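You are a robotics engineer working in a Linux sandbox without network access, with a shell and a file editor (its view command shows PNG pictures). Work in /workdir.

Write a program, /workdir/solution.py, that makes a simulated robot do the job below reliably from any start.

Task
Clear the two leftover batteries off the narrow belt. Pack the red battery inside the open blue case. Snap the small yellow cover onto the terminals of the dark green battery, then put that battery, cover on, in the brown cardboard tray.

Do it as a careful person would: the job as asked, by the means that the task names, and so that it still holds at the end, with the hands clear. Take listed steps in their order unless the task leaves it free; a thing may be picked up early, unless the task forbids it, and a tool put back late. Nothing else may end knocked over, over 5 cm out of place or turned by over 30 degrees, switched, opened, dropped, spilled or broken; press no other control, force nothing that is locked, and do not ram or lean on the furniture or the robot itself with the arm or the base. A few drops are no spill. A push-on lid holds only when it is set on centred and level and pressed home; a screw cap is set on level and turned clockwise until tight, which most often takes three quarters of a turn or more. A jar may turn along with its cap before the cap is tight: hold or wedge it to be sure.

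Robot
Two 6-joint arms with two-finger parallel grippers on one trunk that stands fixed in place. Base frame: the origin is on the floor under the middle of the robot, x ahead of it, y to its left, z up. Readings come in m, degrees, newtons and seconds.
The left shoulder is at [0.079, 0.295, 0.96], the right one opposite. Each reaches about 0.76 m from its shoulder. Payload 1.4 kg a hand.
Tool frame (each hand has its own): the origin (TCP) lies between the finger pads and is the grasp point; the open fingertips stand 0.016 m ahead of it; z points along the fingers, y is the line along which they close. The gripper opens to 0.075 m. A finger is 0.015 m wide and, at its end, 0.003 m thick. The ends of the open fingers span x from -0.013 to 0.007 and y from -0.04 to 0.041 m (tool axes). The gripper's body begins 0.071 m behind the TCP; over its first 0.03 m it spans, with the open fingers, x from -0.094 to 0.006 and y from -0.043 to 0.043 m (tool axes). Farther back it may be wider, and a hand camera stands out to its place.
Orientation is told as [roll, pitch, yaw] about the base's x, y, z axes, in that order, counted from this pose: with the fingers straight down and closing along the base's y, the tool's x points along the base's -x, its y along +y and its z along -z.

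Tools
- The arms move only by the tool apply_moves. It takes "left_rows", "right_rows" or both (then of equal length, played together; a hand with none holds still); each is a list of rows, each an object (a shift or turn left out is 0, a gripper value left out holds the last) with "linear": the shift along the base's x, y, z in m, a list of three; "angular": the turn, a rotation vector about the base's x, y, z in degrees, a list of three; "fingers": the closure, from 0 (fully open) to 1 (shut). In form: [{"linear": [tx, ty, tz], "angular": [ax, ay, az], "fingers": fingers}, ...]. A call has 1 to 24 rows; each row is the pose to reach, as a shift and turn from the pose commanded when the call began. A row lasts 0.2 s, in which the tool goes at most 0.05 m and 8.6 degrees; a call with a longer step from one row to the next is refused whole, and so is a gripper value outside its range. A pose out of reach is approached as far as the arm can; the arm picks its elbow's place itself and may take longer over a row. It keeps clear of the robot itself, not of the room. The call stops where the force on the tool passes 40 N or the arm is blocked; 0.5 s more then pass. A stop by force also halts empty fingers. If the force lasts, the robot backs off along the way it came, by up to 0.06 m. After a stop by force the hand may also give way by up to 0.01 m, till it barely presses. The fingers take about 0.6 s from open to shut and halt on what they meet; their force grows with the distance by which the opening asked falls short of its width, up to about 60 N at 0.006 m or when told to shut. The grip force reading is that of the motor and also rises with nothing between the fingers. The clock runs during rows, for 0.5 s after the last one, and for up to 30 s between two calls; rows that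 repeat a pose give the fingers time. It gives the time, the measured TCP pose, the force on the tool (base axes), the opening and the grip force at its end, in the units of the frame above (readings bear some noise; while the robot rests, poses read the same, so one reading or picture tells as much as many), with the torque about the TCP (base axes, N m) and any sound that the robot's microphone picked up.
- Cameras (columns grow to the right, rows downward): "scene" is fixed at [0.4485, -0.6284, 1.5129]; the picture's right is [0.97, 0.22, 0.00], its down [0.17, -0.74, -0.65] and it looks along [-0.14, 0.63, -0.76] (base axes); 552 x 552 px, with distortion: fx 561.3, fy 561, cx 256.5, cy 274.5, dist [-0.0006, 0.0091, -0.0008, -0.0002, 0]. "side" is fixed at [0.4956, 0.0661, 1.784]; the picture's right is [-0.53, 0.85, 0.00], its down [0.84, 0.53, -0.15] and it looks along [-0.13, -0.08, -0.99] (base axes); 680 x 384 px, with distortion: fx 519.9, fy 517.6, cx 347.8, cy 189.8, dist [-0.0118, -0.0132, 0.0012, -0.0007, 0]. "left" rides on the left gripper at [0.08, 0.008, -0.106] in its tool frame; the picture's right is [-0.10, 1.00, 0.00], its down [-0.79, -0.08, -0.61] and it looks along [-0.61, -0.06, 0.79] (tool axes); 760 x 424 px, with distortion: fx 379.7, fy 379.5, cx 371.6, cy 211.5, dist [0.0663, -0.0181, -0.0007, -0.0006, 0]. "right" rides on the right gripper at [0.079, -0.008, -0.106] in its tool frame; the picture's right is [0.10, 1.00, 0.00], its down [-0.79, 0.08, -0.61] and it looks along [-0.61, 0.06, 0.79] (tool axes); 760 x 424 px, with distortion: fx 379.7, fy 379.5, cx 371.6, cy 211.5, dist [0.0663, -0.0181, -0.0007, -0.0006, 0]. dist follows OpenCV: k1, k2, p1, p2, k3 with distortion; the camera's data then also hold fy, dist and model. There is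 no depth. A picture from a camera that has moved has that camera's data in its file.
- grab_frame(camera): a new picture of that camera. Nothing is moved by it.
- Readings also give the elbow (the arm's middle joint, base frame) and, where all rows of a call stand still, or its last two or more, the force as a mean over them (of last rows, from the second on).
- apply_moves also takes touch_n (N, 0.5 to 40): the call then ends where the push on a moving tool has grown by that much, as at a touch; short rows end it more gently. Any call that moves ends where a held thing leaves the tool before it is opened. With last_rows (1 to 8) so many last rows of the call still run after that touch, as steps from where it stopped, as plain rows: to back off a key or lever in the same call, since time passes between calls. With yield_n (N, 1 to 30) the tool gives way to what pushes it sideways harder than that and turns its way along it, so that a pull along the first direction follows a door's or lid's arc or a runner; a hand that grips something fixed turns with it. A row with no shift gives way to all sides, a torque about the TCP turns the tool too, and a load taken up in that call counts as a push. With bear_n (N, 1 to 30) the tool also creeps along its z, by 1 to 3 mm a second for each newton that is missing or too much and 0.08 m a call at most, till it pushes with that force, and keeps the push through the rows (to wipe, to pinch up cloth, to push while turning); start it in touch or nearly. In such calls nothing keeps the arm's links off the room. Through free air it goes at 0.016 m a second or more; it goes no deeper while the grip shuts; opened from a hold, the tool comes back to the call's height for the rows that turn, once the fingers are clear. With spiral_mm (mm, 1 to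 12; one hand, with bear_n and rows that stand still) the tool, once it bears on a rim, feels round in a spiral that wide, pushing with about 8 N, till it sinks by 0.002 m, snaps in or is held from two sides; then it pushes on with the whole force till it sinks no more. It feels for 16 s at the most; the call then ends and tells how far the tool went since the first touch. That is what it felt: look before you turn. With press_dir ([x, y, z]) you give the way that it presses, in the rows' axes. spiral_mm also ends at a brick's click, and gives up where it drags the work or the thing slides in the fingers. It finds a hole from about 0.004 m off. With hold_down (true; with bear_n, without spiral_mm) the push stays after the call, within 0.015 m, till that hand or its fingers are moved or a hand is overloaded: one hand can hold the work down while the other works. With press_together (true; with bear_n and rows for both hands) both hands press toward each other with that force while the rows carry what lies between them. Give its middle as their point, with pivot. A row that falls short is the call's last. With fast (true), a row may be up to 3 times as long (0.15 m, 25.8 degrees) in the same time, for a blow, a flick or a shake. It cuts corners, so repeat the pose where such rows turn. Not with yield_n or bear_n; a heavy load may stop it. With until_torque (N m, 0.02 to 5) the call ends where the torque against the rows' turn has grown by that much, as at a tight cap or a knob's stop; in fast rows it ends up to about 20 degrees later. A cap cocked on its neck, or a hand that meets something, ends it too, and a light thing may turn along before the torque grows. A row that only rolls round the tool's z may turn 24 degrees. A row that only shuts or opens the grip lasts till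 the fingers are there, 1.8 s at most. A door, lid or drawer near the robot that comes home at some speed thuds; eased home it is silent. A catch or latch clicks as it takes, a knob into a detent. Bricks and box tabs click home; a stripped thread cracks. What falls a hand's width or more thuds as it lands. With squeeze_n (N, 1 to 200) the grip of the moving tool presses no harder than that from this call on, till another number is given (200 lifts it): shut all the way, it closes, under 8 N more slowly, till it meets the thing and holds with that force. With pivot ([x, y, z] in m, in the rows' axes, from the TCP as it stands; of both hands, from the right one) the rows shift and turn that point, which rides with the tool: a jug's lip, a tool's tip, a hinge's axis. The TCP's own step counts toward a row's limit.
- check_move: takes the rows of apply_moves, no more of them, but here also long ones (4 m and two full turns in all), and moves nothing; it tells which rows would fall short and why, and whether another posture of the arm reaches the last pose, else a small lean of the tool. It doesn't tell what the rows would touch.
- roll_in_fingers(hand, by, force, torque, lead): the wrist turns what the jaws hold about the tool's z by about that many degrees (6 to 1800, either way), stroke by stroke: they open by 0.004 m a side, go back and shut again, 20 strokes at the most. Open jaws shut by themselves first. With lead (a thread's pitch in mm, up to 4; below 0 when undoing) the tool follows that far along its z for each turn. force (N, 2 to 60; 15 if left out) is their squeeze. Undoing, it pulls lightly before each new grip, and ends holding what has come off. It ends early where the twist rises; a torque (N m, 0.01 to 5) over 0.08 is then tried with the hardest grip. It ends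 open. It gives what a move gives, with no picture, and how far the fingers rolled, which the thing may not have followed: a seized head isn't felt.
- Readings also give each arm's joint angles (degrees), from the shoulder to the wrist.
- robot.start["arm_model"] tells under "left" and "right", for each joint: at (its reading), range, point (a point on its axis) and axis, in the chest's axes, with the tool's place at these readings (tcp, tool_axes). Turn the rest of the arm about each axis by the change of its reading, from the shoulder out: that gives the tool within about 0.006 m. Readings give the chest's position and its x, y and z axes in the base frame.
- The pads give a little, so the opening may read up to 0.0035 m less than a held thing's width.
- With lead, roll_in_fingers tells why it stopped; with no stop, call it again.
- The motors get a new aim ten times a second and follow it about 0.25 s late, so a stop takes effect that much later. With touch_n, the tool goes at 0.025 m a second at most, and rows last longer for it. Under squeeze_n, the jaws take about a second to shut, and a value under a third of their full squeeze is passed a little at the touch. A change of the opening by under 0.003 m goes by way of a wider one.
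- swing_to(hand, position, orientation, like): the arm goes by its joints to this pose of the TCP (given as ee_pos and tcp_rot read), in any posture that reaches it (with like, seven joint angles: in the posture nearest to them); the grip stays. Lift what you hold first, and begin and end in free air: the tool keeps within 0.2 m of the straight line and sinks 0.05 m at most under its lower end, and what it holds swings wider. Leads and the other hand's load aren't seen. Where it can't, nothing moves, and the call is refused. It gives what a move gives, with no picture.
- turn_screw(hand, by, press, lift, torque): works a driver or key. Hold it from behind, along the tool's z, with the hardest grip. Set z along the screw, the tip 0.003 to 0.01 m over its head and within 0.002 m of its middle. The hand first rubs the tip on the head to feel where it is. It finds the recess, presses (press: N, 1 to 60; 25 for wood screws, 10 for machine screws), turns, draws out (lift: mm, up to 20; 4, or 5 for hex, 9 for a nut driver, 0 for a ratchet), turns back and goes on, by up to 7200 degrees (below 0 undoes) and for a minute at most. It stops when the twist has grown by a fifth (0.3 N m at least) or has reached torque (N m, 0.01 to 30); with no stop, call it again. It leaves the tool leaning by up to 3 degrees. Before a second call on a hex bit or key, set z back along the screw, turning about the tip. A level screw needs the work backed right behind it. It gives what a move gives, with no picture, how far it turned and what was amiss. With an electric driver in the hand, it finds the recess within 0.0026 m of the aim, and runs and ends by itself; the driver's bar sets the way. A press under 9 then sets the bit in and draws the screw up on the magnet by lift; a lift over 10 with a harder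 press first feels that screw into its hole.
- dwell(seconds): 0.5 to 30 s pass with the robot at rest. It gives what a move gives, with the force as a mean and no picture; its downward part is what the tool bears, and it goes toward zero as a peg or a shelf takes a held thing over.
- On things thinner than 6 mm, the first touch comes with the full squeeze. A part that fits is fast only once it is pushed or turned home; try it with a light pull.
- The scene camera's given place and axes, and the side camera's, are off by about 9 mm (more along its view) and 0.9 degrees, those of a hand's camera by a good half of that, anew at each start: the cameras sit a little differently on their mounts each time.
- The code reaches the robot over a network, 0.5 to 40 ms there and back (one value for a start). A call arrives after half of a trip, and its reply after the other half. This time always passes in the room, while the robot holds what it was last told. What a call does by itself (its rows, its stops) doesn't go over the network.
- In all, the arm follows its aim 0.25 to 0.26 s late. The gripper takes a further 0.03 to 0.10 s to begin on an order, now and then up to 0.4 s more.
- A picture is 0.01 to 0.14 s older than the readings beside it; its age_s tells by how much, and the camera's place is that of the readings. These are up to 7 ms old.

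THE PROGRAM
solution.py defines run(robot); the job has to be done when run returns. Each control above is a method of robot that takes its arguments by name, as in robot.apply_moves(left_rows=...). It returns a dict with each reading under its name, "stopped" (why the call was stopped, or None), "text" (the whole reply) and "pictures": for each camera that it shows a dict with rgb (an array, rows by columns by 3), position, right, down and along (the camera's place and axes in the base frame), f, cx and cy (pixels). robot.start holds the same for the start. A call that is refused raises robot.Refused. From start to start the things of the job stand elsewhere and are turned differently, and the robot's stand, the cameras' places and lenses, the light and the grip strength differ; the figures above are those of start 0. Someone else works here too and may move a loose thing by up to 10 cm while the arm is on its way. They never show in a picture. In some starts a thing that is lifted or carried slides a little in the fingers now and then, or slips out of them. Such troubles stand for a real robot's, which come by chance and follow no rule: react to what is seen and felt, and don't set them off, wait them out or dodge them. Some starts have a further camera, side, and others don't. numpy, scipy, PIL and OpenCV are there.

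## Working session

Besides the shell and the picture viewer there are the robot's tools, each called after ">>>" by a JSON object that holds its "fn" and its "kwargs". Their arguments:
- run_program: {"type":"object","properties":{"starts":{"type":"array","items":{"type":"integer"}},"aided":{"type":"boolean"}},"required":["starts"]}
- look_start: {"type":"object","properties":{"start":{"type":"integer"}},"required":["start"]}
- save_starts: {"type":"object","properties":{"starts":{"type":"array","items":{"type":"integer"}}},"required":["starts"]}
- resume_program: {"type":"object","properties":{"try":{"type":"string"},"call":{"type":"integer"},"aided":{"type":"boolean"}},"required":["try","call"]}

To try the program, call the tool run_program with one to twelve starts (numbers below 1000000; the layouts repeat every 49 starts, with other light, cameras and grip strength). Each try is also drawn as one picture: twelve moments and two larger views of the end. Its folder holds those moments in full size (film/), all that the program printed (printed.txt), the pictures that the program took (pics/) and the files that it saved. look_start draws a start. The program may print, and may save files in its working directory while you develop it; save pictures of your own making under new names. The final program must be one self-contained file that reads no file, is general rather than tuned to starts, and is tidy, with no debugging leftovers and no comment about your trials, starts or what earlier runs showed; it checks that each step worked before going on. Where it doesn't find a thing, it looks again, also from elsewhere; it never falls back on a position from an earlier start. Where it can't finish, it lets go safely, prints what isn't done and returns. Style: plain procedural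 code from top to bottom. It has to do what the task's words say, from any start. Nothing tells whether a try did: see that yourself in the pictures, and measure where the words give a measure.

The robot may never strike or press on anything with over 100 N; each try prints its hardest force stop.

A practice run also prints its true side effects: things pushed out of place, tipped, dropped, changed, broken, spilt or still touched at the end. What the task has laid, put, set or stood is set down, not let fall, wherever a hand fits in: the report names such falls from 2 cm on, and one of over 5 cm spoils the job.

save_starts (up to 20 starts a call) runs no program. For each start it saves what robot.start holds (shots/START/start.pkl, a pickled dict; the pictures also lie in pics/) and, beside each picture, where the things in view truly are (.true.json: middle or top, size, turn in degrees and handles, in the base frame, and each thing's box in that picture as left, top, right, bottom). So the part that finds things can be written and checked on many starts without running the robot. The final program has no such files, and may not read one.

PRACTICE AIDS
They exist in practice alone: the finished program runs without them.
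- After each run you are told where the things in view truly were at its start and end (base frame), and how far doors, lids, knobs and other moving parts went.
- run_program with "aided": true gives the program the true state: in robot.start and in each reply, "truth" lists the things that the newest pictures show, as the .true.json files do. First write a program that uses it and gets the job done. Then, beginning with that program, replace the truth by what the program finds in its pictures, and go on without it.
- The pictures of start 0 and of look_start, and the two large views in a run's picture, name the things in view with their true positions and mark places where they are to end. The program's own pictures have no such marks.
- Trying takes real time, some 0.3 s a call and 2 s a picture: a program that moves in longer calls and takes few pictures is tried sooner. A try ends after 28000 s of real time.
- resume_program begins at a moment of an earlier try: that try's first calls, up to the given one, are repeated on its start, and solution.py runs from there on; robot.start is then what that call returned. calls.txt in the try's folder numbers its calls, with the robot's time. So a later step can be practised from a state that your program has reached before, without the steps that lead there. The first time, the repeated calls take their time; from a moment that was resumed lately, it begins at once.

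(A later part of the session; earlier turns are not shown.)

```bash
cd /workdir; cat src/f_job.py
```

```text
# ---------------------------------------------------------------- looking about

def look(robot, hand):
    return examine(hand, robot.grab_frame(camera=hand)["pictures"][hand])


def look_at(robot, point, swing=0.0):
    """Look at a point of the belt, from a side that is swung this far off the arm's direction."""
    hand = max(HANDS, key=lambda hand: len(load(hand)) + SHOULDER[hand][1] * point[1])
    heading = np.arctan2(point[1] - SHOULDER[hand][1], point[0] - SHOULDER[hand][0]) + swing
    place = np.r_[point[:2], BELT_Z + 0.155] - 0.11 * turn(Z, heading)[:3, 0]
    if joint_room(within_reach(hand, hand_at(place, heading))) >= 0:
        travel(robot, hand, hand_at(place, heading))
        if not load(hand):
            set_fingers(robot, hand, FULL_OPENING)
        return look(robot, hand)


def survey(robot):
    """Look along the belt with both hands, taking little for granted."""
    FOUND.clear()
    UPSETS.clear()
    for hand in HANDS:
        loosen((hand, "offset"), ARM_DOUBT["offset"])
    for y in (-0.08, -0.28, 0.26, 0.06):
        look_at(robot, (belt_middle(), y))


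def find(robot, *names):
    """Look for things that are not found: first where they were, then all along the belt."""
    for name in names:
        views = [(pose_of(name)[:2, 3], swing) for swing in (0, 50, -50)] if name in ANCHOR else []
        for x, swing in [(0.48, 0), (0.58, 30), (0.42, -30), (0.68, 0)]:
            views += [((x, y), swing) for y in (0.35, 0.2, 0.05, -0.05, -0.2, -0.38)]
        for point, swing in views:
            if name not in FOUND:
                look_at(robot, point, swing * DEG)
        if name not in FOUND:
            raise Setback(f"the {WORDS[name]} is nowhere to be seen")


def inspect(robot, name):
    """Look from three sides for a battery that was lost near its container, as it may be propped up on the rim."""
    box, views = HOME[name], []
    find(robot, box)
    if (abs(inv(pose_of(box)) @ pose_of(name))[:2, 3] > INSIDE[box][0] + 45 * MM).any():
        return
    point = pose_of(name)[:2, 3]
    for swing in (45, -10, -65):
        view = look_at(robot, point, (swing + 10 * len(UPSETS)) * DEG)
        if view:
            view["container"] = expected(view["hand"], box)[0]
            about = silhouette(view, view["container"], SHAPE[box], 3)
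            near = [patch for patch in patches(view, name) if (patch & about).any()]
            views += [dict(view, patch=np.argwhere(patch.T)) for patch in near[:1]]
    if len(views) > 1:
        pose, score = fit_at_rim(views, name)
        if not propped(name, pose):
            pose = resting(name, pose, floor_under(name, pose[:3, 3]))
        if score > 0.17:
            believe(name, pose, spread(2, 5, 3, 1.5))
            FOUND.add(name)


def check(robot, hand, *names):
    """Look at things that should be right in front of the hand; returns whether none of them is gone."""
    view = look(robot, hand)
    FOUND.difference_update(name for name in set(names) - view["seen"] if not hidden(view, name))
    return FOUND.issuperset(names)


def confirm(robot, hand, name):
    """Look at a thing that the hand has just left. Unless it shows there, it has to be found again."""
    FOUND.difference_update({name, *load(name)} - look(robot, hand)["seen"])


def is_over(hand, goal):
    miss = difference(goal, tool_pose(hand))
    return norm(miss[3:5]) < 9 * MM and norm(miss[:3]) < 9 * DEG


def at_home(name):
    """Whether a battery is known to lie on the floor of its container."""
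    if not FOUND.issuperset([name, HOME[name]]) or HOLDER[name]:
        return False
    corners = carried(inv(pose_of(HOME[name])), corners_of(name))
    return (abs(corners[:, :2]) < INSIDE[HOME[name]][0] + 3 * MM).all() and not propped(name, pose_of(name))


# ---------------------------------------------------------------- taking and leaving

def grasp(robot, name, ways, goals):
    """Take hold of a thing in a way that suits one of its goals; returns the hand."""
    planned = pose_of(name)
    for _ in range(5):
        cost, hand, grip, width = best_grip(name, ways, *goals())
        if cost == np.inf:
            raise Setback(f"no hand gets at the {WORDS[name]}")
        hover = raised(pose_of(name) @ grip, 40 * MM)
        if is_over(hand, hover) and abs(tool_pose(hand)[2, 3] - hover[2, 3]) < 15 * MM:
            break
        travel(robot, hand, hover)
        if not check(robot, hand, name) or norm(difference(pose_of(name), planned)[3:]) > 25 * MM:
            raise Setback(f"the {WORDS[name]} is not where it was")
        if abs(pose_of(name)[2, :3] @ planned[2, :3]) < np.cos(20 * DEG):
            raise Setback(f"the {WORDS[name]} lies on another side than it seemed to")
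    else:
        raise Setback(f"the {hand} hand does not settle over the {WORDS[name]}")
    by_rib, tall = ways is rib_grips, abs(pose_of(name)[2, 2]) > 0.9
    set_fingers(robot, hand, 9 * MM if by_rib else width + GAPE)
    for height in np.multiply((19, 10) if by_rib else (26, 0) if tall else (16, 0), MM):
        lower_to(robot, hand, raised(pose_of(name) @ grip, height), 1.2 * MM + height / 20)
        if not check(robot, hand, name) and height or not is_over(hand, pose_of(name) @ grip):
            raise Setback(f"the {WORDS[name]} has moved")
    if by_rib:
        lower_to(robot, hand, raised(pose_of(name) @ grip, 8 * MM), MM)
        touch_down(robot, hand, pose_of(name) @ grip)
    elif borne(hand):
        press(robot, hand, 0)
    set_fingers(robot, hand, 0)
    if not max(width - 4 * MM, 0.8 * MM) < ARM[hand]["opening"] < 1.08 * width + 2 * MM:
        set_fingers(robot, hand, max(width, ARM[hand]["opening"]) + GAPE)
        FOUND.discard(name)
        raise Setback(f"the fingers have missed the {WORDS[name]}")
    held = inv(tool_pose(hand)) @ pose_of(name)
    across = held[:3, :3] @ np.rint(held[1, :3])
    held = nudged(held, np.r_[np.cross(across, Y), -held[1, 3] * Y])
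    believe(name, tool_pose(hand) @ held, spread(0.6, 1, 1, 0.4), hand)
    press(robot, hand, 0)
    return hand


def feel_load(hand):
    if ARM[hand]["opening"] < 0.8 * MM:
        raise Setback(f"the {WORDS[load(hand)[0]]} has slipped out")


def bearing(hand, name, pose):
    """The tool's pose at which the held thing has this one."""
    return pose @ inv(pose_of(name)) @ tool_pose(hand)


def carry(robot, hand, name, goals, landmark):
    """Lift a held thing and bring it over the best of its goals, which may go by a landmark; returns that goal."""
    lift(robot, hand, 22 * MM)
    feel_load(hand)
    look(robot, hand)
    looked = False
    for _ in range(6):
        find(robot, landmark)
        goal = best_goal(hand, name, *goals(), free_space(*{landmark} - set(INSIDE)))
        on_belt = goal[2, 3] < resting(name, goal, BELT_Z + MM)[2, 3]
        height = 20 * MM if on_belt else HOVER[landmark]
        if looked and is_over(hand, bearing(hand, name, goal)):
            return goal
        travel(robot, hand, bearing(hand, name, raised(goal, height)))
        feel_load(hand)
        looked = check(robot, hand, *[] if on_belt else [landmark])
    raise Setback(f"the {WORDS[landmark]} is never where it was")


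def put(robot, hand, name, goals, landmark):
    """Set a held thing down at one of its goals, draw back and see where it stands."""
    goal = carry(robot, hand, name, goals, landmark)
    lower_to(robot, hand, bearing(hand, name, raised(goal, 12 * MM)), 2.5 * MM)
    look(robot, hand)
    lower_to(robot, hand, bearing(hand, name, raised(goal, 5 * MM)), 2 * MM)
    touch_down(robot, hand, bearing(hand, name, goal))
    feel_load(hand)
    if landmark in INSIDE and pose_of(name)[2, 3] - goal[2, 3] > 16 * MM:
        raise Setback(f"something is in the way of the {WORDS[name]}")
    press(robot, hand, 0)
    set_fingers(robot, hand, ARM[hand]["opening"] + LET_GO[name])
    believe(name, nudged(goal, difference(pose_of(name), goal) * [0, 0, 1, 1, 1, 0]), spread(1, 3, 2, 0.7))
    FALLEN.discard(name)
    lift(robot, hand, 45 * MM)
    confirm(robot, hand, name)


def move(robot, name, goals, landmark):
    """Bring a thing to one of its goals or, where no hand reaches both ends well, a stage nearer."""
    ways, direct = body_grips, best_grip(name, body_grips, *goals())[0]
    if direct > DETOUR + goals()[1].min() + 1:
        poses, costs = belt_spots(name, levelled(name))
        stages = cheapest(poses, DETOUR + costs + onward_cost(name, poses, *goals()))
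        staged = best_grip(name, body_grips, *stages)[0]
        if staged <= direct:
            goals, landmark = lambda: stages, name
        if staged == direct == np.inf and not (landmark in INSIDE and at_home(name)):
            ways = skewed_grips
    put(robot, grasp(robot, name, ways, goals), name, goals, landmark)


def set_right(robot, name):
    """Set a thing down on its usual side, at a handy place on the belt."""
    upward = RESTS[name][0][2, :3]
    for _ in range(3):
        rest = levelled(name, upward, SAFE_LEAN[name] * toppled(name))
        if propped(name, pose_of(name)):
            rest = levelled(name)
        poses, costs = belt_spots(name, rest)
        if name == "cover":
            settled = resting(name, poses @ inv(rest) @ levelled(name, upward), BELT_Z)
            costs += 2 * handling(settled, *rib_grips(name, rest), free_space(name)).min((0, 2))
        move(robot, name, lambda: (poses, costs), name)
        FOUND.discard(name)
        find(robot, name)
        if not toppled(name):
            return


def snap_on(robot):
    """Take the cover by its rib and press it onto the green battery till it snaps."""
    def goals():
        return seats(pose_of("green")), np.full(2, np.inf if toppled("green") else 0)

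    def seat():
        return min(goals()[0], key=lambda pose: norm(difference(pose, pose_of("cover"))))
    hand = grasp(robot, "cover", rib_grips, goals)
    offsets = [0, 1.8 * MM, -1.8 * MM]      # along the cover, where the camera judges least well
    for _ in range(6):
        if snapped() or not offsets:
            break
        carry(robot, hand, "cover", goals, "green")
        for height in (20 * MM, 10 * MM):
            lower_to(robot, hand, bearing(hand, "cover", raised(seat(), height)), 1.5 * MM)
            if not check(robot, hand, "green") or not is_over(hand, bearing(hand, "cover", seat())):
                break
        else:
            home = bearing(hand, "cover", seat() @ shift(offsets.pop(0) * X))
            lower_to(robot, hand, raised(home, 5 * MM), 0.7 * MM)
            touch_down(robot, hand, home)
            for force in (4, 8, 0):
                press(robot, hand, force)
            loosen("green", spread(0.5, 3, 2, 0))
    if not snapped():
        raise Setback("the cover does not snap on")
    set_fingers(robot, hand, 32 * MM)
    believe("cover", seat(), SEAT_DOUBT, "green")
    lift(robot, hand, 25 * MM)
    confirm(robot, hand, "green")


# ---------------------------------------------------------------- the job

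def deliver(robot, name):
    """One go at putting a battery in its container. One that has fallen in is laid down afresh, if it can be."""
    if at_home(name):
        FALLEN.discard(name)
    move(robot, name, lambda: berths(name, levelled(name)), HOME[name])


def cap(robot, name):
    """One go at capping the battery, or at setting things out for that."""
    if toppled(name):
        return set_right(robot, name)
    cover, space = pose_of("cover"), free_space("cover", HOLDER["cover"])
    by_rib, by_sides = (taking_cost("cover", ways("cover", cover), space).min() for ways in (rib_grips, body_grips))
    if toppled("cover") or by_rib >= by_sides + 1.2:
        return set_right(robot, "cover")
    here = capping_cost(pose_of(name), HOLDER["cover"]).min()
    if here > 3 and not load(name):
        poses, costs = capping_spots()
        if costs[0] + 2.5 < here:
            costs += np.minimum(onward_cost(name, poses, *berths(name, UPRIGHT)), DETOUR)
            return move(robot, name, lambda: (poses, costs), name)
    snap_on(robot)


def free_hands(robot):
    """Draw back after a setback, and set down on the belt whatever is still held."""
    take_readings(robot.dwell(seconds=0.5))
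    for hand in HANDS:
        for name in load(hand)[:1]:
            if ARM[hand]["opening"] < 0.8 * MM:
                believe(name, resting(name, pose_of(name), BELT_Z), standing_doubt(name))
                FOUND.difference_update([name] + load(name))
                FALLEN.add(name)
        if tool_pose(hand)[2, 3] < BELT_Z + 0.11:
            press(robot, hand, 0)
            lift(robot, hand, 10 * MM if load(hand) else 45 * MM)
        if ARM[hand]["stopped"]:
            renew_aim(robot, hand)
        for name in load(hand)[:1]:
            put(robot, hand, name, lambda: belt_spots(name, levelled(name)), name)


def undone():
    """The steps that are still to do, in their order."""
    steps = [(at_home("red") and "red" not in FALLEN, deliver, "red", "the red battery is not packed in the case"),
             (capped() and "cover" in FOUND, cap, "green", "the cover is not on the green battery"),
             (at_home("green") and "green" not in FALLEN, deliver, "green", "the green battery is not in the tray")]
    return [step for done, *step in steps if not done]


def run(robot):
    begin(robot.start)
    for hand in HANDS:
        examine(hand, robot.start["pictures"][hand])
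    surveyed, troubled = False, False
    for attempt in range(24):
        try:
            if troubled:
                free_hands(robot)
            troubled = False
            if len(UPSETS) > 2 or not surveyed:
                survey(robot)
                surveyed = True
            if "red" in set(ANCHOR) - (FOUND - FALLEN):
                inspect(robot, "red")
            find(robot, *SHAPE)
            if not undone():
                break
            step, name, _ = undone()[0]
            if name == "red" and toppled(name) and attempt < 6:     # it lies best in the case when flat
                set_right(robot, name)
            step(robot, name)
            UPSETS.clear()
        except (Setback, robot.Refused) as setback:
            print("Setback:", setback)
            UPSETS.append(setback)
            troubled = True
    for _ in range(3):
        try:
            if troubled:
                free_hands(robot)
            for hand in HANDS:
                park(robot, hand)
            break
        except (Setback, robot.Refused) as setback:
            print("Setback:", setback)
            troubled = True
    for _, _, words in undone():
        print("Not done:", words)
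```

```bash
cd /workdir; cat src/a_geom.py src/b_belief.py
```

```text
"""Pack the red battery in its case, cap the green battery and stand it in the tray.

The hand cameras find each thing by colour and fit its outline. One Kalman filter turns these
fits into the things' poses and the arms' own errors. Poses are 4 x 4 matrices in the base frame,
in metres and radians.
"""
import re

import cv2
import numpy as np
from numpy.linalg import inv, norm
from scipy.ndimage import distance_transform_edt, gaussian_filter1d, map_coordinates
from scipy.spatial.distance import cdist
from scipy.spatial.transform import Rotation

MM = 0.001
DEG = np.pi / 180
X, Y, Z = np.eye(3)
HANDS = ("left", "right")


# ---------------------------------------------------------------- geometry

def shift(vector):
    vector = np.asarray(vector, float)
    pose = np.tile(np.eye(4), vector.shape[:-1] + (1, 1))
    pose[..., :3, 3] = vector
    return pose


def turn(axis, angle=1.0):
    vector = np.asarray(axis, float) * np.asarray(angle, float)[..., None]
    pose = np.tile(np.eye(4), vector.shape[:-1] + (1, 1))
    pose[..., :3, :3] = Rotation.from_rotvec(vector.reshape(-1, 3)).as_matrix().reshape(vector.shape + (3,))
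    return pose


def carried(pose, points):
    """Points given in the frame of a pose, told in the frame that the pose stands in."""
    return points @ np.swapaxes(pose[..., :3, :3], -1, -2) + pose[..., None, :3, 3]


def nudged(pose, step):
    """A pose turned about its own origin by step[:3] and shifted by step[3:]."""
    origin = pose[..., :3, 3]
    return shift(origin + step[..., 3:]) @ turn(step[..., :3]) @ shift(-origin) @ pose


def difference(pose, start):
    """The step that nudges start into pose."""
    spin = pose[..., :3, :3] @ np.swapaxes(start[..., :3, :3], -1, -2)
    spin = Rotation.from_matrix(spin.reshape(-1, 3, 3)).as_rotvec().reshape(spin.shape[:-1])
    return np.concatenate([spin, pose[..., :3, 3] - start[..., :3, 3]], -1)


def raised(pose, height):
    return shift(Z * height) @ pose


def prism(length, width, low, high, radius=0.0):
    """The corners of an upright box with rounded sides, from measures in mm."""
    corners = []
    for quarter, (sx, sy) in enumerate([(1, 1), (-1, 1), (-1, -1), (1, -1)]):
        for angle in (quarter + np.linspace(0, 1, 4 if radius else 1)) * np.pi / 2:
            x = sx * (length / 2 - radius) + radius * np.cos(angle)
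            y = sy * (width / 2 - radius) + radius * np.sin(angle)
            corners += [(x, y, low), (x, y, high)]
    return np.array(corners) * MM


def grid(*axes):
    return np.stack(np.meshgrid(*axes, indexing="ij"), -1).reshape(-1, len(axes))


# ---------------------------------------------------------------- the workplace

BELT_Z = 0.735
BELT_NAP = 1.6 * MM             # the belt's surface hides this much of what stands on it
ROOM_CORNER, ROOM_CELLS, CELL = np.array([0.3, -0.63, BELT_Z]), (170, 400), 3 * MM
CLUTTER_HEIGHT = 70 * MM        # assumed for anything on the belts that is no part of the job

# Convex parts about each thing's middle. "gap" is the dark slit behind the narrow belt.
SHAPE = {
    "tray": [prism(200.3, 159.9, -35, 35.4)],
    "case": [prism(128, 65.6, -13, 13, 4.4)],
    "gap": [prism(8.2, 760, 0, 0)],
    "green": [prism(25.45, 16.5, -24, 21.4, 1), prism(22, 9, 21.4, 24.4, 4)],
    "cover": [prism(26.3, 13.75, -6, -1), prism(15, 2.7, -1, 5.9)],
    "red": [prism(25.5, 17.7, -22.25, 22.25, 1.2)],
}
# Half the inner length and width of each container, and the thickness of its floor.
INSIDE = {"case": (np.array([60, 29]) * MM, 3 * MM), "tray": (np.array([94, 74]) * MM, 4.5 * MM)}
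WORDS = {"tray": "tray", "case": "case", "gap": "belt's edge", "green": "green battery", "cover": "cover",
         "red": "red battery"}
HOME = {"red": "case", "green": "tray"}
SEAT = shift(27.4 * MM * Z)     # the cover's place on the green battery
UPRIGHT, FLAT, ON_EDGE, TIPPED = np.eye(4), turn(X, 90 * DEG), turn(Y, 90 * DEG), turn(X, 129 * DEG)
YAWS = turn(Z, np.arange(0, 360, 15) * DEG)
# The ways in which each thing can lie, the usual one first.
RESTS = {
    "tray": [UPRIGHT], "case": [UPRIGHT], "gap": [UPRIGHT], "cover": [UPRIGHT, TIPPED, TIPPED.T, FLAT, FLAT.T],
    "green": [UPRIGHT, FLAT, ON_EDGE], "red": [FLAT, ON_EDGE, UPRIGHT],
}
SAFE_LEAN = {"cover": 47 * DEG, "green": 5 * DEG, "red": 30 * DEG}  # from which a thing settles on its usual side
# The mix of red, green and blue that falls off at a thing's rim, how far outside the true rim
# that shows (pixels), and how true to its shape the thing is.
RIM = {
    "fingers": ((-0.33, -0.34, -0.33), 0.0, 0.05 * MM),
    "tray": ((0.5, 0, -1), 0.1, 0.6 * MM),
    "case": ((-1, 0, 0.35), 0.25, 0.3 * MM),
    "gap": ((-0.33, -0.34, -0.33), 0.13, 0.4 * MM),
    "cover": ((0.18, 0.18, -1), -0.08, 0.06 * MM),
    "green": ((-1, 0.3, 0), 0.12, 0.1 * MM),
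    "red": ((0, -0.5, -0.5), 0.0, 0.7 * MM),
}
# The same for the cover against anything darker than the belt, and for the red battery against the case.
DARK_RIM = dict(RIM, cover=((0, 1, -1), 0.0, 0.1 * MM), red=((0.9, 0, -1), 0.0, 1.0 * MM))


def resting(name, poses, floor):
    """The same poses, lifted or lowered till the thing stands on the floor."""
    lowest = carried(poses, np.vstack(SHAPE[name]))[..., 2].min(-1)
    return shift(Z * (floor - lowest)[..., None]) @ poses


# ---------------------------------------------------------------- the arms

SHOULDER = {"left": np.array([0.06, 0.3, 0.96]), "right": np.array([0.06, -0.3, 0.96])}
UPPER_ARM, FOREARM, WRIST_DROP = 0.264, np.array([0.245, 0, 0.06]), 0.074
LINKS = [(0 * Z, Z), (0.02 * X, Y), (UPPER_ARM * Z, Y), (FOREARM, Y), (-WRIST_DROP * Z, X), (0 * Z, Z)]
FINGERS_DOWN = turn(Y, np.pi)
WRIST_TO_TOOL = FINGERS_DOWN @ shift([0.044, 0, 0.1663])
STIFFNESS = np.array([80, 80, 80, 10, 10, 10])  # of the joints, in N m a radian
FRICTION_LAG = np.array([0.2, 0.85, 0.45, 0.25, 0.35, 0.3]) * DEG    # how far a joint trails its command
DROOP = np.array([0, 0.25, 0, 0, 0, 0]) * DEG
CAMERA = np.array([80, 0, -106]) * MM
FULL_OPENING = 75 * MM
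# A finger's outline as its camera sees it: x, y beyond the pad, z in the tool frame.
FINGER = np.array([[6.88, 24.71, -53.47], [6.62, 7.51, -11.61], [6.55, 2.65, 16.26], [5.82, 0.01, 15.37],
                   [-4.36, 0.03, 15.38], [-17.1, 0.05, 1.27], [-52.64, 2.49, -37.72]]) * MM


def frames(hand, joints):
    """The poses of the six joints and, last, of the tool."""
    poses = [shift(SHOULDER[hand])]
    for index, (offset, axis) in enumerate(LINKS):
        poses.append(poses[-1] @ shift(offset) @ turn(axis, joints[..., index]))
    return poses[1:] + [poses[-1] @ WRIST_TO_TOOL]


def joints_for(hand, tool):
    """The joint angles, elbow up, for tool poses. Beyond reach the arm comes out stretched."""
    wrist = tool @ inv(WRIST_TO_TOOL)
    x, y, z = np.moveaxis(wrist[..., :3, 3] - SHOULDER[hand], -1, 0)
    swivel = np.arctan2(y, x)
    axes = turn(Z, -swivel) @ wrist
    pitch = np.arctan2(axes[..., 0, 2], axes[..., 2, 2])
    lean = -np.arcsin(np.clip(axes[..., 1, 2], -1, 1))
    roll = np.arctan2(axes[..., 1, 0], axes[..., 1, 1])
    out = np.hypot(x, y) - LINKS[1][0][0] + WRIST_DROP * np.sin(pitch)
    up = z + WRIST_DROP * np.cos(pitch)
    fore = norm(FOREARM)
    bend = np.arccos(np.clip((out**2 + up**2 - UPPER_ARM**2 - fore**2) / (2 * UPPER_ARM * fore), -1, 1))
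    shoulder = np.arctan2(out, up) - np.arctan2(fore * np.sin(bend), UPPER_ARM + fore * np.cos(bend))
    elbow = bend - np.arctan2(FOREARM[0], FOREARM[2])
    return np.stack([swivel, shoulder, elbow, pitch - shoulder - elbow, lean, roll], -1)


def torques(poses, point, force):
    """The torque about each joint of a force that acts at a point."""
    return np.array([pose[:3, :3] @ axis @ np.cross(point - pose[:3, 3], force)
                     for pose, (_, axis) in zip(poses, LINKS)])


def own_weight(poses):
    """Roughly the torques with which the arm's own weight bends its joints."""
    total = np.zeros(6)
    for link, mass in [(1, 1.5), (2, 1.0), (3, 0.7), (5, 0.7)]:
        middle = (poses[link][:3, 3] + poses[link + 1][:3, 3]) / 2
        total[:link + 1] += torques(poses, middle, -9.8 * mass * Z)[:link + 1]
    return total


# ---------------------------------------------------------------- what is known

# Each unknown is six numbers: errors of the joints, or a step away from a pose in ANCHOR.
ARM_DOUBT = {
    "offset": np.full(6, 2.2 * DEG),
    "backlash": np.array([0.05, 0.03, 0.03, 0.03, 0.05, 0.05]) * DEG,
    "sag": np.array([0, 0.15, 0.3, 1.0, 1.0, 0]) * DEG,
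    "play": np.array([0.04, 0.04, 0.04, 0.08, 0.08, 0.1]) * DEG,
    "stand": np.r_[0.2 * DEG, 0.2 * DEG, 0, 3 * MM, 3 * MM, 6 * MM],
    "mount": np.r_[np.full(3, 0.35 * DEG), np.full(3, 3.5 * MM)],
}
BACKLASH = np.array([0.14, 0.03, 0.03, 0.03, 0.03, 0.03]) * DEG
# How far a thing may shift in the fingers between two looks.
SLIDE = {name: np.r_[np.array([0.2, twist, 0.2]) * DEG, np.array([out / 2, 0.1, out]) * MM]
         for name, twist, out in [("cover", 0.3, 0.2), ("green", 1.5, 1.8), ("red", 1.5, 1.5)]}
SEAT_DOUBT = np.r_[2 * DEG, 2 * DEG, 3 * DEG, 0.7 * MM, 0.7 * MM, 0.5 * MM]
UNKNOWNS = [(hand, part) for hand in HANDS for part in ARM_DOUBT] + list(SHAPE)
SLOT = {key: slice(6 * index, 6 * index + 6) for index, key in enumerate(UNKNOWNS)}

MEAN = np.zeros(6 * len(SLOT))
COVARIANCE = np.zeros((len(MEAN), len(MEAN)))
ANCHOR = {}     # thing: its pose in the frame of its holder
HOLDER = {}     # thing: the hand or the thing that holds it, or None
FOUND = set()   # the things whose place is not in doubt
FALLEN = set()  # the things that have slipped out and have not been set down since
ARM = {}        # hand: its latest readings and commands
CLICKS = []     # each "snap" of the cover going on, and each "pop" of its coming off
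UPSETS = []     # what has gone against expectation since the last survey
CLUTTER = np.zeros(ROOM_CELLS)  # above zero where the belt has looked covered by something unknown


def forget(key, doubt):
    slot = SLOT[key]
    MEAN[slot] = COVARIANCE[slot, :] = COVARIANCE[:, slot] = 0
    loosen(key, doubt)


def loosen(key, doubt):
    COVARIANCE[SLOT[key], SLOT[key]] += np.diag(np.square(doubt))


def snapshot():
    return MEAN.copy(), COVARIANCE.copy(), dict(ANCHOR), dict(HOLDER)


def restore(known):
    MEAN[:], COVARIANCE[:] = known[:2]
    for table, content in zip((ANCHOR, HOLDER), known[2:]):
        table.clear()
        table.update(content)


def spread(tilt, yaw, across, height):
    """Standard deviations of a pose, from degrees and mm."""
    return np.array([tilt * DEG, tilt * DEG, yaw * DEG, across * MM, across * MM, height * MM])


def believe(name, pose, doubt, holder=None):
    """Start afresh on a thing, which stands at this pose or is held there."""
    HOLDER[name] = holder
    ANCHOR[name] = inv(pose_of(holder)) @ pose
    forget(name, doubt)


def read_pose(reply, hand):
    spin = Rotation.from_euler("xyz", reply[hand + "_tcp_rot"], degrees=True).as_rotvec()
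    return shift(reply[hand + "_ee_pos"]) @ turn(spin) @ FINGERS_DOWN


def take_readings(reply):
    CLICKS.extend(re.findall("snap|pop", str(reply.get("heard"))))
    for hand, arm in ARM.items():
        joints = joints_for(hand, read_pose(reply, hand))
        moved = joints - arm["joints"]
        arm["slack"] = np.clip(arm["slack"] + moved / (0.15 * DEG), -1, 1)
        arm["weight"] = own_weight(frames(hand, joints))
        arm["joints"], arm["opening"] = joints, reply[hand + "_opening"]
        loosen((hand, "offset"), ARM_DOUBT["play"] * np.sqrt(norm(moved)))


def begin(start):
    for table in (ANCHOR, HOLDER, FOUND, FALLEN, ARM, CLICKS, UPSETS):
        table.clear()
    CLUTTER[:] = 0
    for hand in HANDS:
        tool, picture = read_pose(start, hand), start["pictures"][hand]
        camera = shift(picture["position"])
        camera[:3, :3] = np.transpose([picture["right"], picture["down"], picture["along"]])
        camera = nudged(tool, difference(camera, tool))
        ARM[hand] = {"aim": joints_for(hand, tool), "joints": joints_for(hand, tool), "slack": np.zeros(6),
                     "mount": inv(tool) @ camera, "tints": [], "dim": False, "stopped": False}
        for part, doubt in ARM_DOUBT.items():
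            forget((hand, part), doubt)
        MEAN[SLOT[hand, "backlash"]] = BACKLASH
    take_readings(start)


def joint_errors(hand, mean=MEAN):
    offset, backlash, sag, play = (mean[..., SLOT[hand, part]] for part in ("offset", "backlash", "sag", "play"))
    return offset + play + sag * ARM[hand]["weight"] - backlash * ARM[hand]["slack"]


def stand_error(hand, mean=MEAN):
    return nudged(shift(SHOULDER[hand]), mean[..., SLOT[hand, "stand"]]) @ shift(-SHOULDER[hand])


def tool_pose(hand, mean=MEAN):
    """Where the tool truly is, as against where its motors read it."""
    return stand_error(hand, mean) @ frames(hand, ARM[hand]["joints"] + joint_errors(hand, mean))[-1]


def camera_pose(hand, mean=MEAN):
    return tool_pose(hand, mean) @ nudged(ARM[hand]["mount"], mean[..., SLOT[hand, "mount"]])


def pose_of(name, mean=MEAN):
    """The pose of a thing or a hand; None stands for the base."""
    if name not in SHAPE:
        return tool_pose(name, mean) if name else np.eye(4)
    return pose_of(HOLDER[name], mean) @ nudged(ANCHOR[name], mean[..., SLOT[name]])


def load(holder):
    """All that a hand or a thing carries."""
    return [item for name in HOLDER if HOLDER[name] == holder for item in [name] + load(name)]


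def corners_of(name):
    """The corners of a thing and of all that it carries."""
    return np.vstack([carried(pose_of(item), part) for item in [name] + load(name) for part in SHAPE[item]])


def levelled(name, upward=None, lean=0.0):
    """A thing's turn once it has tipped onto the nearest side, or till an axis of it leans this much from upward."""
    pose = pose_of(name)
    if upward is None:
        upward = max([side * rest[2, :3] for rest in RESTS[name] for side in (1, -1)], key=pose[2, :3].dot)
    upward = pose[:3, :3] @ upward
    axis = np.cross(upward, Z)
    return turn(axis / (norm(axis) + 1e-12), np.arctan2(norm(axis), upward[2]) - lean) @ shift(-pose[:3, 3]) @ pose


def toppled(name):
    """Whether a thing lies on another side than its usual one."""
    return abs(pose_of(name)[2, :3] @ RESTS[name][0][2, :3]) < np.cos(20 * DEG)


def propped(name, pose):
    """Whether a thing at this pose leans on something or lies on a rim."""
    level = max(abs(pose[2, :3] @ rest[2, :3]) for rest in RESTS[name]) > np.cos(18 * DEG)
    return not level or pose[2, 3] > resting(name, pose, BELT_Z + 13 * MM)[2, 3]


def snapped():
    return CLICKS[-1:] == ["snap"]


def capped():
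    return snapped() and HOLDER.get("cover") == "green"


def expected(hand, name, mean=MEAN):
    """A thing's pose in a hand's camera, and how it changes with each unknown."""
    means = mean + np.vstack([0 * mean, 1e-6 * np.eye(len(mean))])
    poses = inv(camera_pose(hand, means)) @ pose_of(hand if name == "fingers" else name, means)
    return poses[0], difference(poses[1:], poses[0]).T / 1e-6


def fuse(hand, name, sighting, limit):
    """Take a sighting into the filter, unless it is more surprising than the limit."""
    change = np.zeros_like(MEAN)
    weight, slope = sighting["weight"], sighting["slope"]
    for _ in range(3):
        pose, effect = expected(hand, name, MEAN + change)
        cross = COVARIANCE @ effect.T
        damping = inv(np.eye(6) + weight @ effect @ cross)
        miss = difference(pose, sighting["pose"]) - effect @ change
        pull = damping @ (weight @ miss + slope)
        change = -cross @ pull
    miss = miss + effect @ change
    surprise = pull @ effect @ cross @ pull + miss @ weight @ miss + 2 * slope @ miss
    if surprise > limit:
        return False
    MEAN[:] += change
    narrowed = COVARIANCE - cross @ damping @ weight @ cross.T
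    COVARIANCE[:] = (narrowed + narrowed.T) / 2
    return True
```

```bash
cd /workdir; cat src/d_plan.py; ls runs | tail -30; cat dev/mk.py dev/tr.py dev/hook.py
```

```text
# ---------------------------------------------------------------- planning

JOINT_LOW = np.array([-100, -60, -57, -176, -84, -116]) * DEG
JOINT_HIGH = np.array([100, 110, 70, -6, 84, 116]) * DEG
GAPE = 16 * MM      # how much wider than a thing the fingers open to take it
LET_GO = {"red": 7 * MM, "green": GAPE, "cover": GAPE}      # and to leave it
DETOUR = 5          # the cost of setting a thing down on the way
POOR_SIGHT = 1.5    # and of working with a hand whose camera is dim
HOVER = {"case": 46 * MM, "tray": 90 * MM, "green": 35 * MM}   # how high over its goal a thing is brought


class Setback(Exception):
    """A step did not work out; the job goes on from whatever a fresh look shows."""


def hand_at(place, heading, tilt=0.0):
    return shift(place) @ turn(Z, heading) @ turn(Y, -tilt) @ FINGERS_DOWN


def joints_at(hand, tool):
    """The readings at which the tool truly has these poses."""
    return joints_for(hand, inv(stand_error(hand)) @ tool) - joint_errors(hand)


def joint_room(joints):
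    """How far the joints are from their limits. The elbow's angle counts half, as it gains little reach there."""
    return (np.minimum(joints - JOINT_LOW, JOINT_HIGH - joints) * [1, 1, 0.5, 1, 1, 1]).min(-1)


def within_reach(hand, tool):
    """The readings for a pose, with the tool leaning outward as far as the reach demands."""
    outward = (tool[:3, 3] - SHOULDER[hand]) * [1, 1, 0]
    leans = np.outer(np.arange(0, 60) * DEG, np.r_[np.cross(outward, Z) / norm(outward), 0, 0, 0])
    joints = joints_at(hand, nudged(tool, leans))
    return joints[np.argmax(np.minimum(joint_room(joints), 0))]


def hand_points(opening):
    """Points all over the lower side of a hand, in its tool frame."""
    points = []
    for back in np.arange(0, 80, 10):
        for x in np.linspace(-min(6 + 0.9 * back, 80), 7, 2 + back // 15):
            points += [(x, side * (opening / MM / 2 + out), 16 - back)
                       for side in (-1, 1) for out in (0, np.interp(back, [0, 28, 70], [3, 8, 25]))]
    body = grid(np.linspace(-94, 6, 7), np.linspace(-55, 55, 8), [-68])
    camera = CAMERA / MM + grid([-12, 0, 12], [-30, -15, 0, 15, 30], [-12, 12])
    return np.vstack([points, body, camera]) * MM


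def free_space(*ignored):
    """The distance from each cell of the room above the belt to the nearest thing."""
    heights = CLUTTER_HEIGHT * cv2.morphologyEx(np.float32(CLUTTER > 0), cv2.MORPH_OPEN, np.ones((7, 7)))
    for name in SHAPE:
        if name in ANCHOR and name != "gap" and name not in ignored and not HOLDER[name]:
            solids = [corners_of(name)]
            if name in INSIDE:
                solids.append(carried(pose_of(name), prism(*INSIDE[name][0] * 2 / MM, 0, 0)) * [1, 1, 0])
            for solid in solids:
                footprint = cv2.convexHull(np.int32((solid - ROOM_CORNER)[:, 1::-1] / CELL * 16))
                cv2.fillConvexPoly(heights, footprint, solid[:, 2].max() - BELT_Z, shift=4)
                cv2.polylines(heights, [footprint], True, solids[0][:, 2].max() - BELT_Z, shift=4)
    return distance_transform_edt(heights[..., None] <= np.arange(48) * CELL, CELL) - CELL / 2


def clearance(space, poses, points):
    """How near these points come to any thing, at each of the poses."""
    cells = np.rint((carried(poses, points) - ROOM_CORNER) / CELL).astype(int)
    return space[tuple(np.moveaxis(np.clip(cells, 0, np.array(space.shape) - 1), -1, 0))].min(-1)


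def awkwardness(hand, tools, opening, space):
    """A cost for working at each tool pose; endless where it is out of reach or in something's way."""
    room = joint_room(joints_at(hand, tools))
    cost = np.full(room.shape, np.inf)
    usable = (room > 1.5 * DEG) & (tools[..., 2, 2] < -0.3)
    tools, points = tools[usable], hand_points(opening)
    room = np.minimum(room[usable], joint_room(joints_at(hand, raised(tools, 30 * MM))))
    gap = np.minimum(clearance(space, tools, points),
                     carried(tools, points[points[:, 2] < -20 * MM])[..., 2].min(-1) - BELT_Z)
    tilt = -np.arcsin(tools[:, 2, 0])
    cost[usable] = (np.where(gap > 2 * MM, 12 * np.exp(-gap / (5 * MM)), np.inf)
                    + 3 * np.exp(-room / (6 * DEG)) + ((tilt - 10 * DEG) / (30 * DEG)) ** 2)
    return cost + POOR_SIGHT * ARM[hand]["dim"]


def body_grips(name, pose, skews=UPRIGHT[None]):
    """The ways to take a resting thing by two sides: tool poses in its frame, and widths.

    A capped battery that stands is taken the narrowest way only, since the fingers would else pry the cover off.
    One that is propped up is taken by the part that stands out over the case's rim.
    """
    corners = carried(pose, np.vstack(SHAPE[name]))
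    bottom, top = np.sort(corners[:, 2])[[0, -1]]
    lowest = bottom + (0 if name == "cover" else 3.5 * MM)
    ends = np.sort(carried(inv(pose_of(name)), corners_of(name)), axis=0)[[0, -1]]
    size, aim, grips, widths = ends[1] - ends[0], np.r_[carried(pose, ends).mean(0)[:2], top - 19 * MM], [], []
    if propped(name, pose):
        aim = np.average(corners, 0, corners[:, 2] - bottom)
        aim[2] = min(top - 3 * MM, corners_of("case")[:, 2].max() + 14 * MM)
    axes = [axis for axis in np.argsort(size) if abs(pose[2, axis]) <= max(0.3, abs(pose[2, :3]).min())]
    for axis in axes[:1] if load(name) and 2 not in axes else axes:
        fingers = np.vstack(finger_outlines(size[axis] + GAPE))
        for side, tilt in grid([0, np.pi], np.arange(-35, 61, 5) * DEG):
            tools = hand_at(aim, np.arctan2(-pose[0, axis], pose[1, axis]) + side, tilt) @ skews @ shift(-8 * MM * Z)
            too_low = lowest - carried(tools, fingers)[..., 2].min(-1, keepdims=True)
            grips += list(inv(pose) @ raised(tools, np.maximum(too_low, 0)))
            widths += [size[axis]] * len(tools)
    return np.array(grips), np.array(widths)


def skewed_grips(name, pose):
    """The handiest grips that are a little aslant or off the middle, for a thing that allows no proper one."""
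    skews = grid(*[[-1, 0, 1]] * 3)
    slant = turn(X, 15 * DEG * skews[:, 2])
    skews[:, 2] = abs(skews[:, 2])
    grips, widths = body_grips(name, pose, slant @ shift(skews * [6, 4, 4] * MM))
    cost = taking_cost(name, (grips, widths), free_space(name)).min(0) + np.resize(abs(skews).sum(1), len(grips))
    return cheapest(grips, cost, 20)[0], cheapest(widths, cost, 20)[0]


def rib_grips(name, pose):
    """The ways to take the cover by its rib, with the fingertips standing on its plate."""
    rib = SHAPE[name][-1]
    grips = np.array([hand_at(0 * Z, heading, tilt) @ shift([-3 * MM * np.sign(tilt), 0, -13 * MM])
                      for heading, tilt in grid([0, np.pi], np.arange(-30, 46, 5) * DEG)])
    grips = raised(grips, rib[:, 2].min() - carried(grips, FINGER)[..., 2].min(-1, keepdims=True))
    return grips, np.full(len(grips), np.ptp(rib[:, 1]))


def handling(poses, grips, widths, space, gape=GAPE):
    """The cost, by hand, pose and grip, of taking or leaving a thing at these poses."""
    cost = np.zeros((len(HANDS), len(poses), len(grips)))
    for index, hand in enumerate(HANDS):
        for width in set(widths):
            tools = poses[:, None] @ grips[widths == width]
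            cost[index][:, widths == width] = awkwardness(hand, tools, width + gape, space)
    return cost + (widths / (45 * MM)) ** 2


def taking_cost(name, ways, space):
    """The cost, by hand and grip, of taking a thing from where it is, with the camera's view of it free."""
    pose = pose_of(name)
    eyes = raised(pose @ ways[0], 20 * MM) @ shift(CAMERA)
    sight = clearance(space, np.eye(4), np.linspace(pose[:3, 3], eyes[:, :3, 3], 60, axis=1))
    return handling(pose[None], *ways, space)[:, 0] + 20 * (sight < 5 * MM)


def cheapest(poses, costs, count=240):
    order = np.argsort(costs)[:count]
    return poses[order], costs[order]


def belt_spots(name, rest):
    """Poses on the narrow belt, and a cost for crowding other things or the belt's edge there."""
    behind = pose_of("gap")[0, 3]
    places = grid(behind - np.arange(0.03, 0.16, 0.025), np.arange(-0.24, 0.25, 0.03), [0])
    places = [place for place in places if floor_under(name, place) == BELT_Z]
    poses = resting(name, (shift(places)[:, None] @ YAWS @ rest).reshape(-1, 4, 4), BELT_Z)
    gap = clearance(free_space(name), shift(poses[:, :3, 3] * [1, 1, 0]), np.zeros((1, 3)))
    edge = np.exp((behind - 0.155 - poses[:, 0, 3]) / 0.02)
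    return poses[gap > 38 * MM], (8 * np.exp(-gap / (20 * MM)) + 0.5 * edge)[gap > 38 * MM]


def berths(name, rest):
    """Poses in a battery's container, and a cost for coming near its walls."""
    box = HOME[name]
    half, floor = INSIDE[box]
    places = grid(*(np.linspace(-1, 1, 5)[:, None] * (half - 22 * MM)).T * 0.85, [0])
    poses = (shift(places)[:, None] @ YAWS @ rest).reshape(-1, 4, 4)
    gap = (half - abs(carried(poses, 1.05 * np.vstack(SHAPE[name]))[..., :2])).min((1, 2))
    heading = np.arctan2(pose_of(box)[1, 0], pose_of(box)[0, 0])
    poses = resting(name, shift(pose_of(box)[:3, 3]) @ turn(Z, heading) @ poses, BELT_Z + floor)
    return poses[gap > 4 * MM], 12 * np.exp(-gap[gap > 4 * MM] / (0.15 * half[1]))


def seats(batteries):
    """The cover's two poses on the green battery, for each pose of that."""
    return (batteries[..., None, :, :] @ turn(Z, np.array([0, np.pi])) @ SEAT).reshape(-1, 4, 4)


def capping_cost(batteries, *gone):
    """The cost, by pose and grip, of bringing the cover onto the green battery if that stands at these poses."""
    ways = rib_grips("cover", pose_of("cover"))
    cost = taking_cost("cover", ways, free_space("cover", *gone))[:, None]
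    cost = cost + 2 * handling(seats(batteries), *ways, free_space("cover", "green"))
    return cost.min(0).reshape(-1, 2, len(ways[0])).min(1)


def capping_spots():
    """The best poses at which to cap the green battery, out of the way of the hand that takes the cover."""
    poses, costs = belt_spots("green", UPRIGHT)
    tools = pose_of("cover") @ rib_grips("cover", pose_of("cover"))[0]
    hands = carried(tools, np.vstack([hand_points(GAPE), np.linspace(0, CAMERA, 12)]))
    in_the_way = np.transpose([cdist(poses[:, :3, 3], points).min(1) < 45 * MM for points in hands])
    costs += np.where(in_the_way, np.inf, capping_cost(poses, "green")).min(1)
    return cheapest(poses, costs, min((costs <= costs.min() + 2).sum(), 240))


def onward_cost(name, poses, goals, goal_costs):
    """The cost of bringing a thing in one go from each of these poses to the best goal."""
    ways, space = body_grips(name, poses[0]), free_space(name)
    leaving = (handling(goals, *ways, space, LET_GO[name]) + goal_costs[:, None]).min(1, keepdims=True)
    return (handling(poses, *ways, space) + leaving).min((0, 2))


def turning_cost(tools):
    """A slight preference, by hand, for tool poses that the hand is already over."""
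    misses = np.array([difference(tools, tool_pose(hand)) for hand in HANDS])
    return 1 - np.exp(-norm(misses[..., :3], axis=-1) / (12 * DEG) - norm(misses[..., 3:5], axis=-1) / (20 * MM))


def best_grip(name, ways, goals, goal_costs):
    """The cost, hand, grip and width of the best way to take a thing to one of the goals."""
    pose = pose_of(name)
    grips, widths = ways(name, pose)
    cost = taking_cost(name, (grips, widths), free_space(name, HOLDER[name])) + turning_cost(pose @ grips)
    space = free_space(name, "green") if ways is rib_grips else free_space(name)
    cost += (handling(goals, grips, widths, space, LET_GO[name]) + goal_costs[:, None]).min(1)
    hand, grip = np.unravel_index(cost.argmin(), cost.shape)
    return cost.min(), HANDS[hand], grips[grip], widths[grip]


def best_goal(hand, name, goals, goal_costs, space):
    """The goal at which the hand can best leave what it holds."""
    grip = inv(pose_of(name)) @ tool_pose(hand)
    cost = goal_costs + awkwardness(hand, goals @ grip, ARM[hand]["opening"] + LET_GO[name], space)
    cost += turning_cost(goals @ grip)[HANDS.index(hand)]
    if cost.min() == np.inf:
        raise Setback(f"the {hand} hand reaches no place for the {WORDS[name]}")
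    return goals[cost.argmin()]


def route(hand, goal):
    """Joint angles up from here, across and down to the goal, high enough even if the load slides down."""
    start, space = tool_pose(hand), free_space()
    held = [corners_of(name) - slid * SLIDE[name][5] * Z for name in load(hand) for slid in (0, 8)]
    points = np.vstack([hand_points(ARM[hand]["opening"])] + [carried(inv(start), corners) for corners in held])
    for height in np.arange(min(start[2, 3], goal[2, 3], BELT_Z + 0.17), BELT_Z + 0.18, 0.01):
        def lifted(tool):
            return within_reach(hand, raised(tool, max(height - tool[2, 3], 0)))
        across = np.linspace(lifted(start), lifted(goal), 9) + joint_errors(hand)
        across = np.array([lifted(tool) for tool in stand_error(hand) @ frames(hand, across)[-1]])
        swept = frames(hand, np.linspace(across[:-1], across[1:], 5) + joint_errors(hand))[-1]
        if clearance(space, stand_error(hand) @ swept, points).min() > 14 * MM:
            break
    return [*across, within_reach(hand, goal)]


044_start148026
045_start117754
045_start160775
045_start178414
045_start315252
045_start508468
045_start553447
045_start566629
045_start662508
045_start719230
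045_start747508
045_start815233
045_start859279
046_start216521
046_start348558
046_start426389
046_start482295
046_start549338
046_start561064
046_start564219
046_start630946
046_start695718
046_start728664
046_start818570
046_start838665
047_start482295
048_start482295
049_start482295
050_start482295
051_start482295
import sys,glob
src=''.join(open(f).read() for f in sorted(glob.glob('/workdir/src/[a-z]_*.py')))
for f in sys.argv[1:]: src+=open(f).read()
open('/workdir/solution.py','w').write(src.rstrip()+'\n');compile(src,'s','exec');print(src.count('\n'),'lines')
import dis,builtins,types
g={};code=compile(src,'s','exec');exec(code,g);used=set()
def walk(c):
    for i in dis.get_instructions(c):
        if i.opname in('LOAD_GLOBAL','LOAD_NAME'):
            used.add(i.argval)
            if i.argval not in g and not hasattr(builtins,i.argval): print('UNDEFINED',i.argval,c.co_name)
    for k in c.co_consts:
        if isinstance(k,types.CodeType): walk(k)
walk(code);print('unused',[n for n in g if n not in used and n[:2]!='__' and n!='run'])
import sys,glob,re
d=sys.argv[1];d=sorted(glob.glob('/workdir/runs/'+(d if '_' in d else '*_start'+d)))[-1];a,b=int(sys.argv[2]),int(sys.argv[3]);k=0
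print('==',d[14:])
for l in open(d+'/trace.txt'):
    m=re.match(r'\s*#(\d+)',l);k=int(m[1]) if m else k
    l=re.sub(r' (gap|tra|cas) \d+/\d+ s-?\d+(?!\d| NEW| REF|\*)','',l.rstrip()) if len(sys.argv)<5 else l.rstrip()
    if a<=k<=b: print(re.sub(' +',' ',l)[:200])


# ==== development hooks ====
_NOTE = {}
class _Lim(float):
    __array_ufunc__ = None
    def __lt__(s, o): _NOTE['s'] = float(o); return float(s) < float(o)
_fuse = fuse
def fuse(hand, name, sighting, limit):
    ok = _fuse(hand, name, sighting, _Lim(limit))
    _NOTE[name] = '%.0f/%.0f s%.0f%s' % (sighting['score'] * 100, sighting['shown'] * 100, _NOTE.get('s', -9), ' NEW' if limit > 1e9 else ' REFUSED' if not ok else '*' if 'guess' in sighting else '')
    return ok
_forget = forget
def forget(key, doubt):
    if key[1:] == ('play',): _NOTE.clear(); _NOTE['loose'] = doubt[0] > 0.05 * DEG
    _forget(key, doubt)
def _line(v):
    return ('LOOSE ' if _NOTE['loose'] else '') + ' '.join('%s %s' % (n[:3], _NOTE.get(n, 'colour')) for n in SHAPE if n in _NOTE or n in v['seen'])
```

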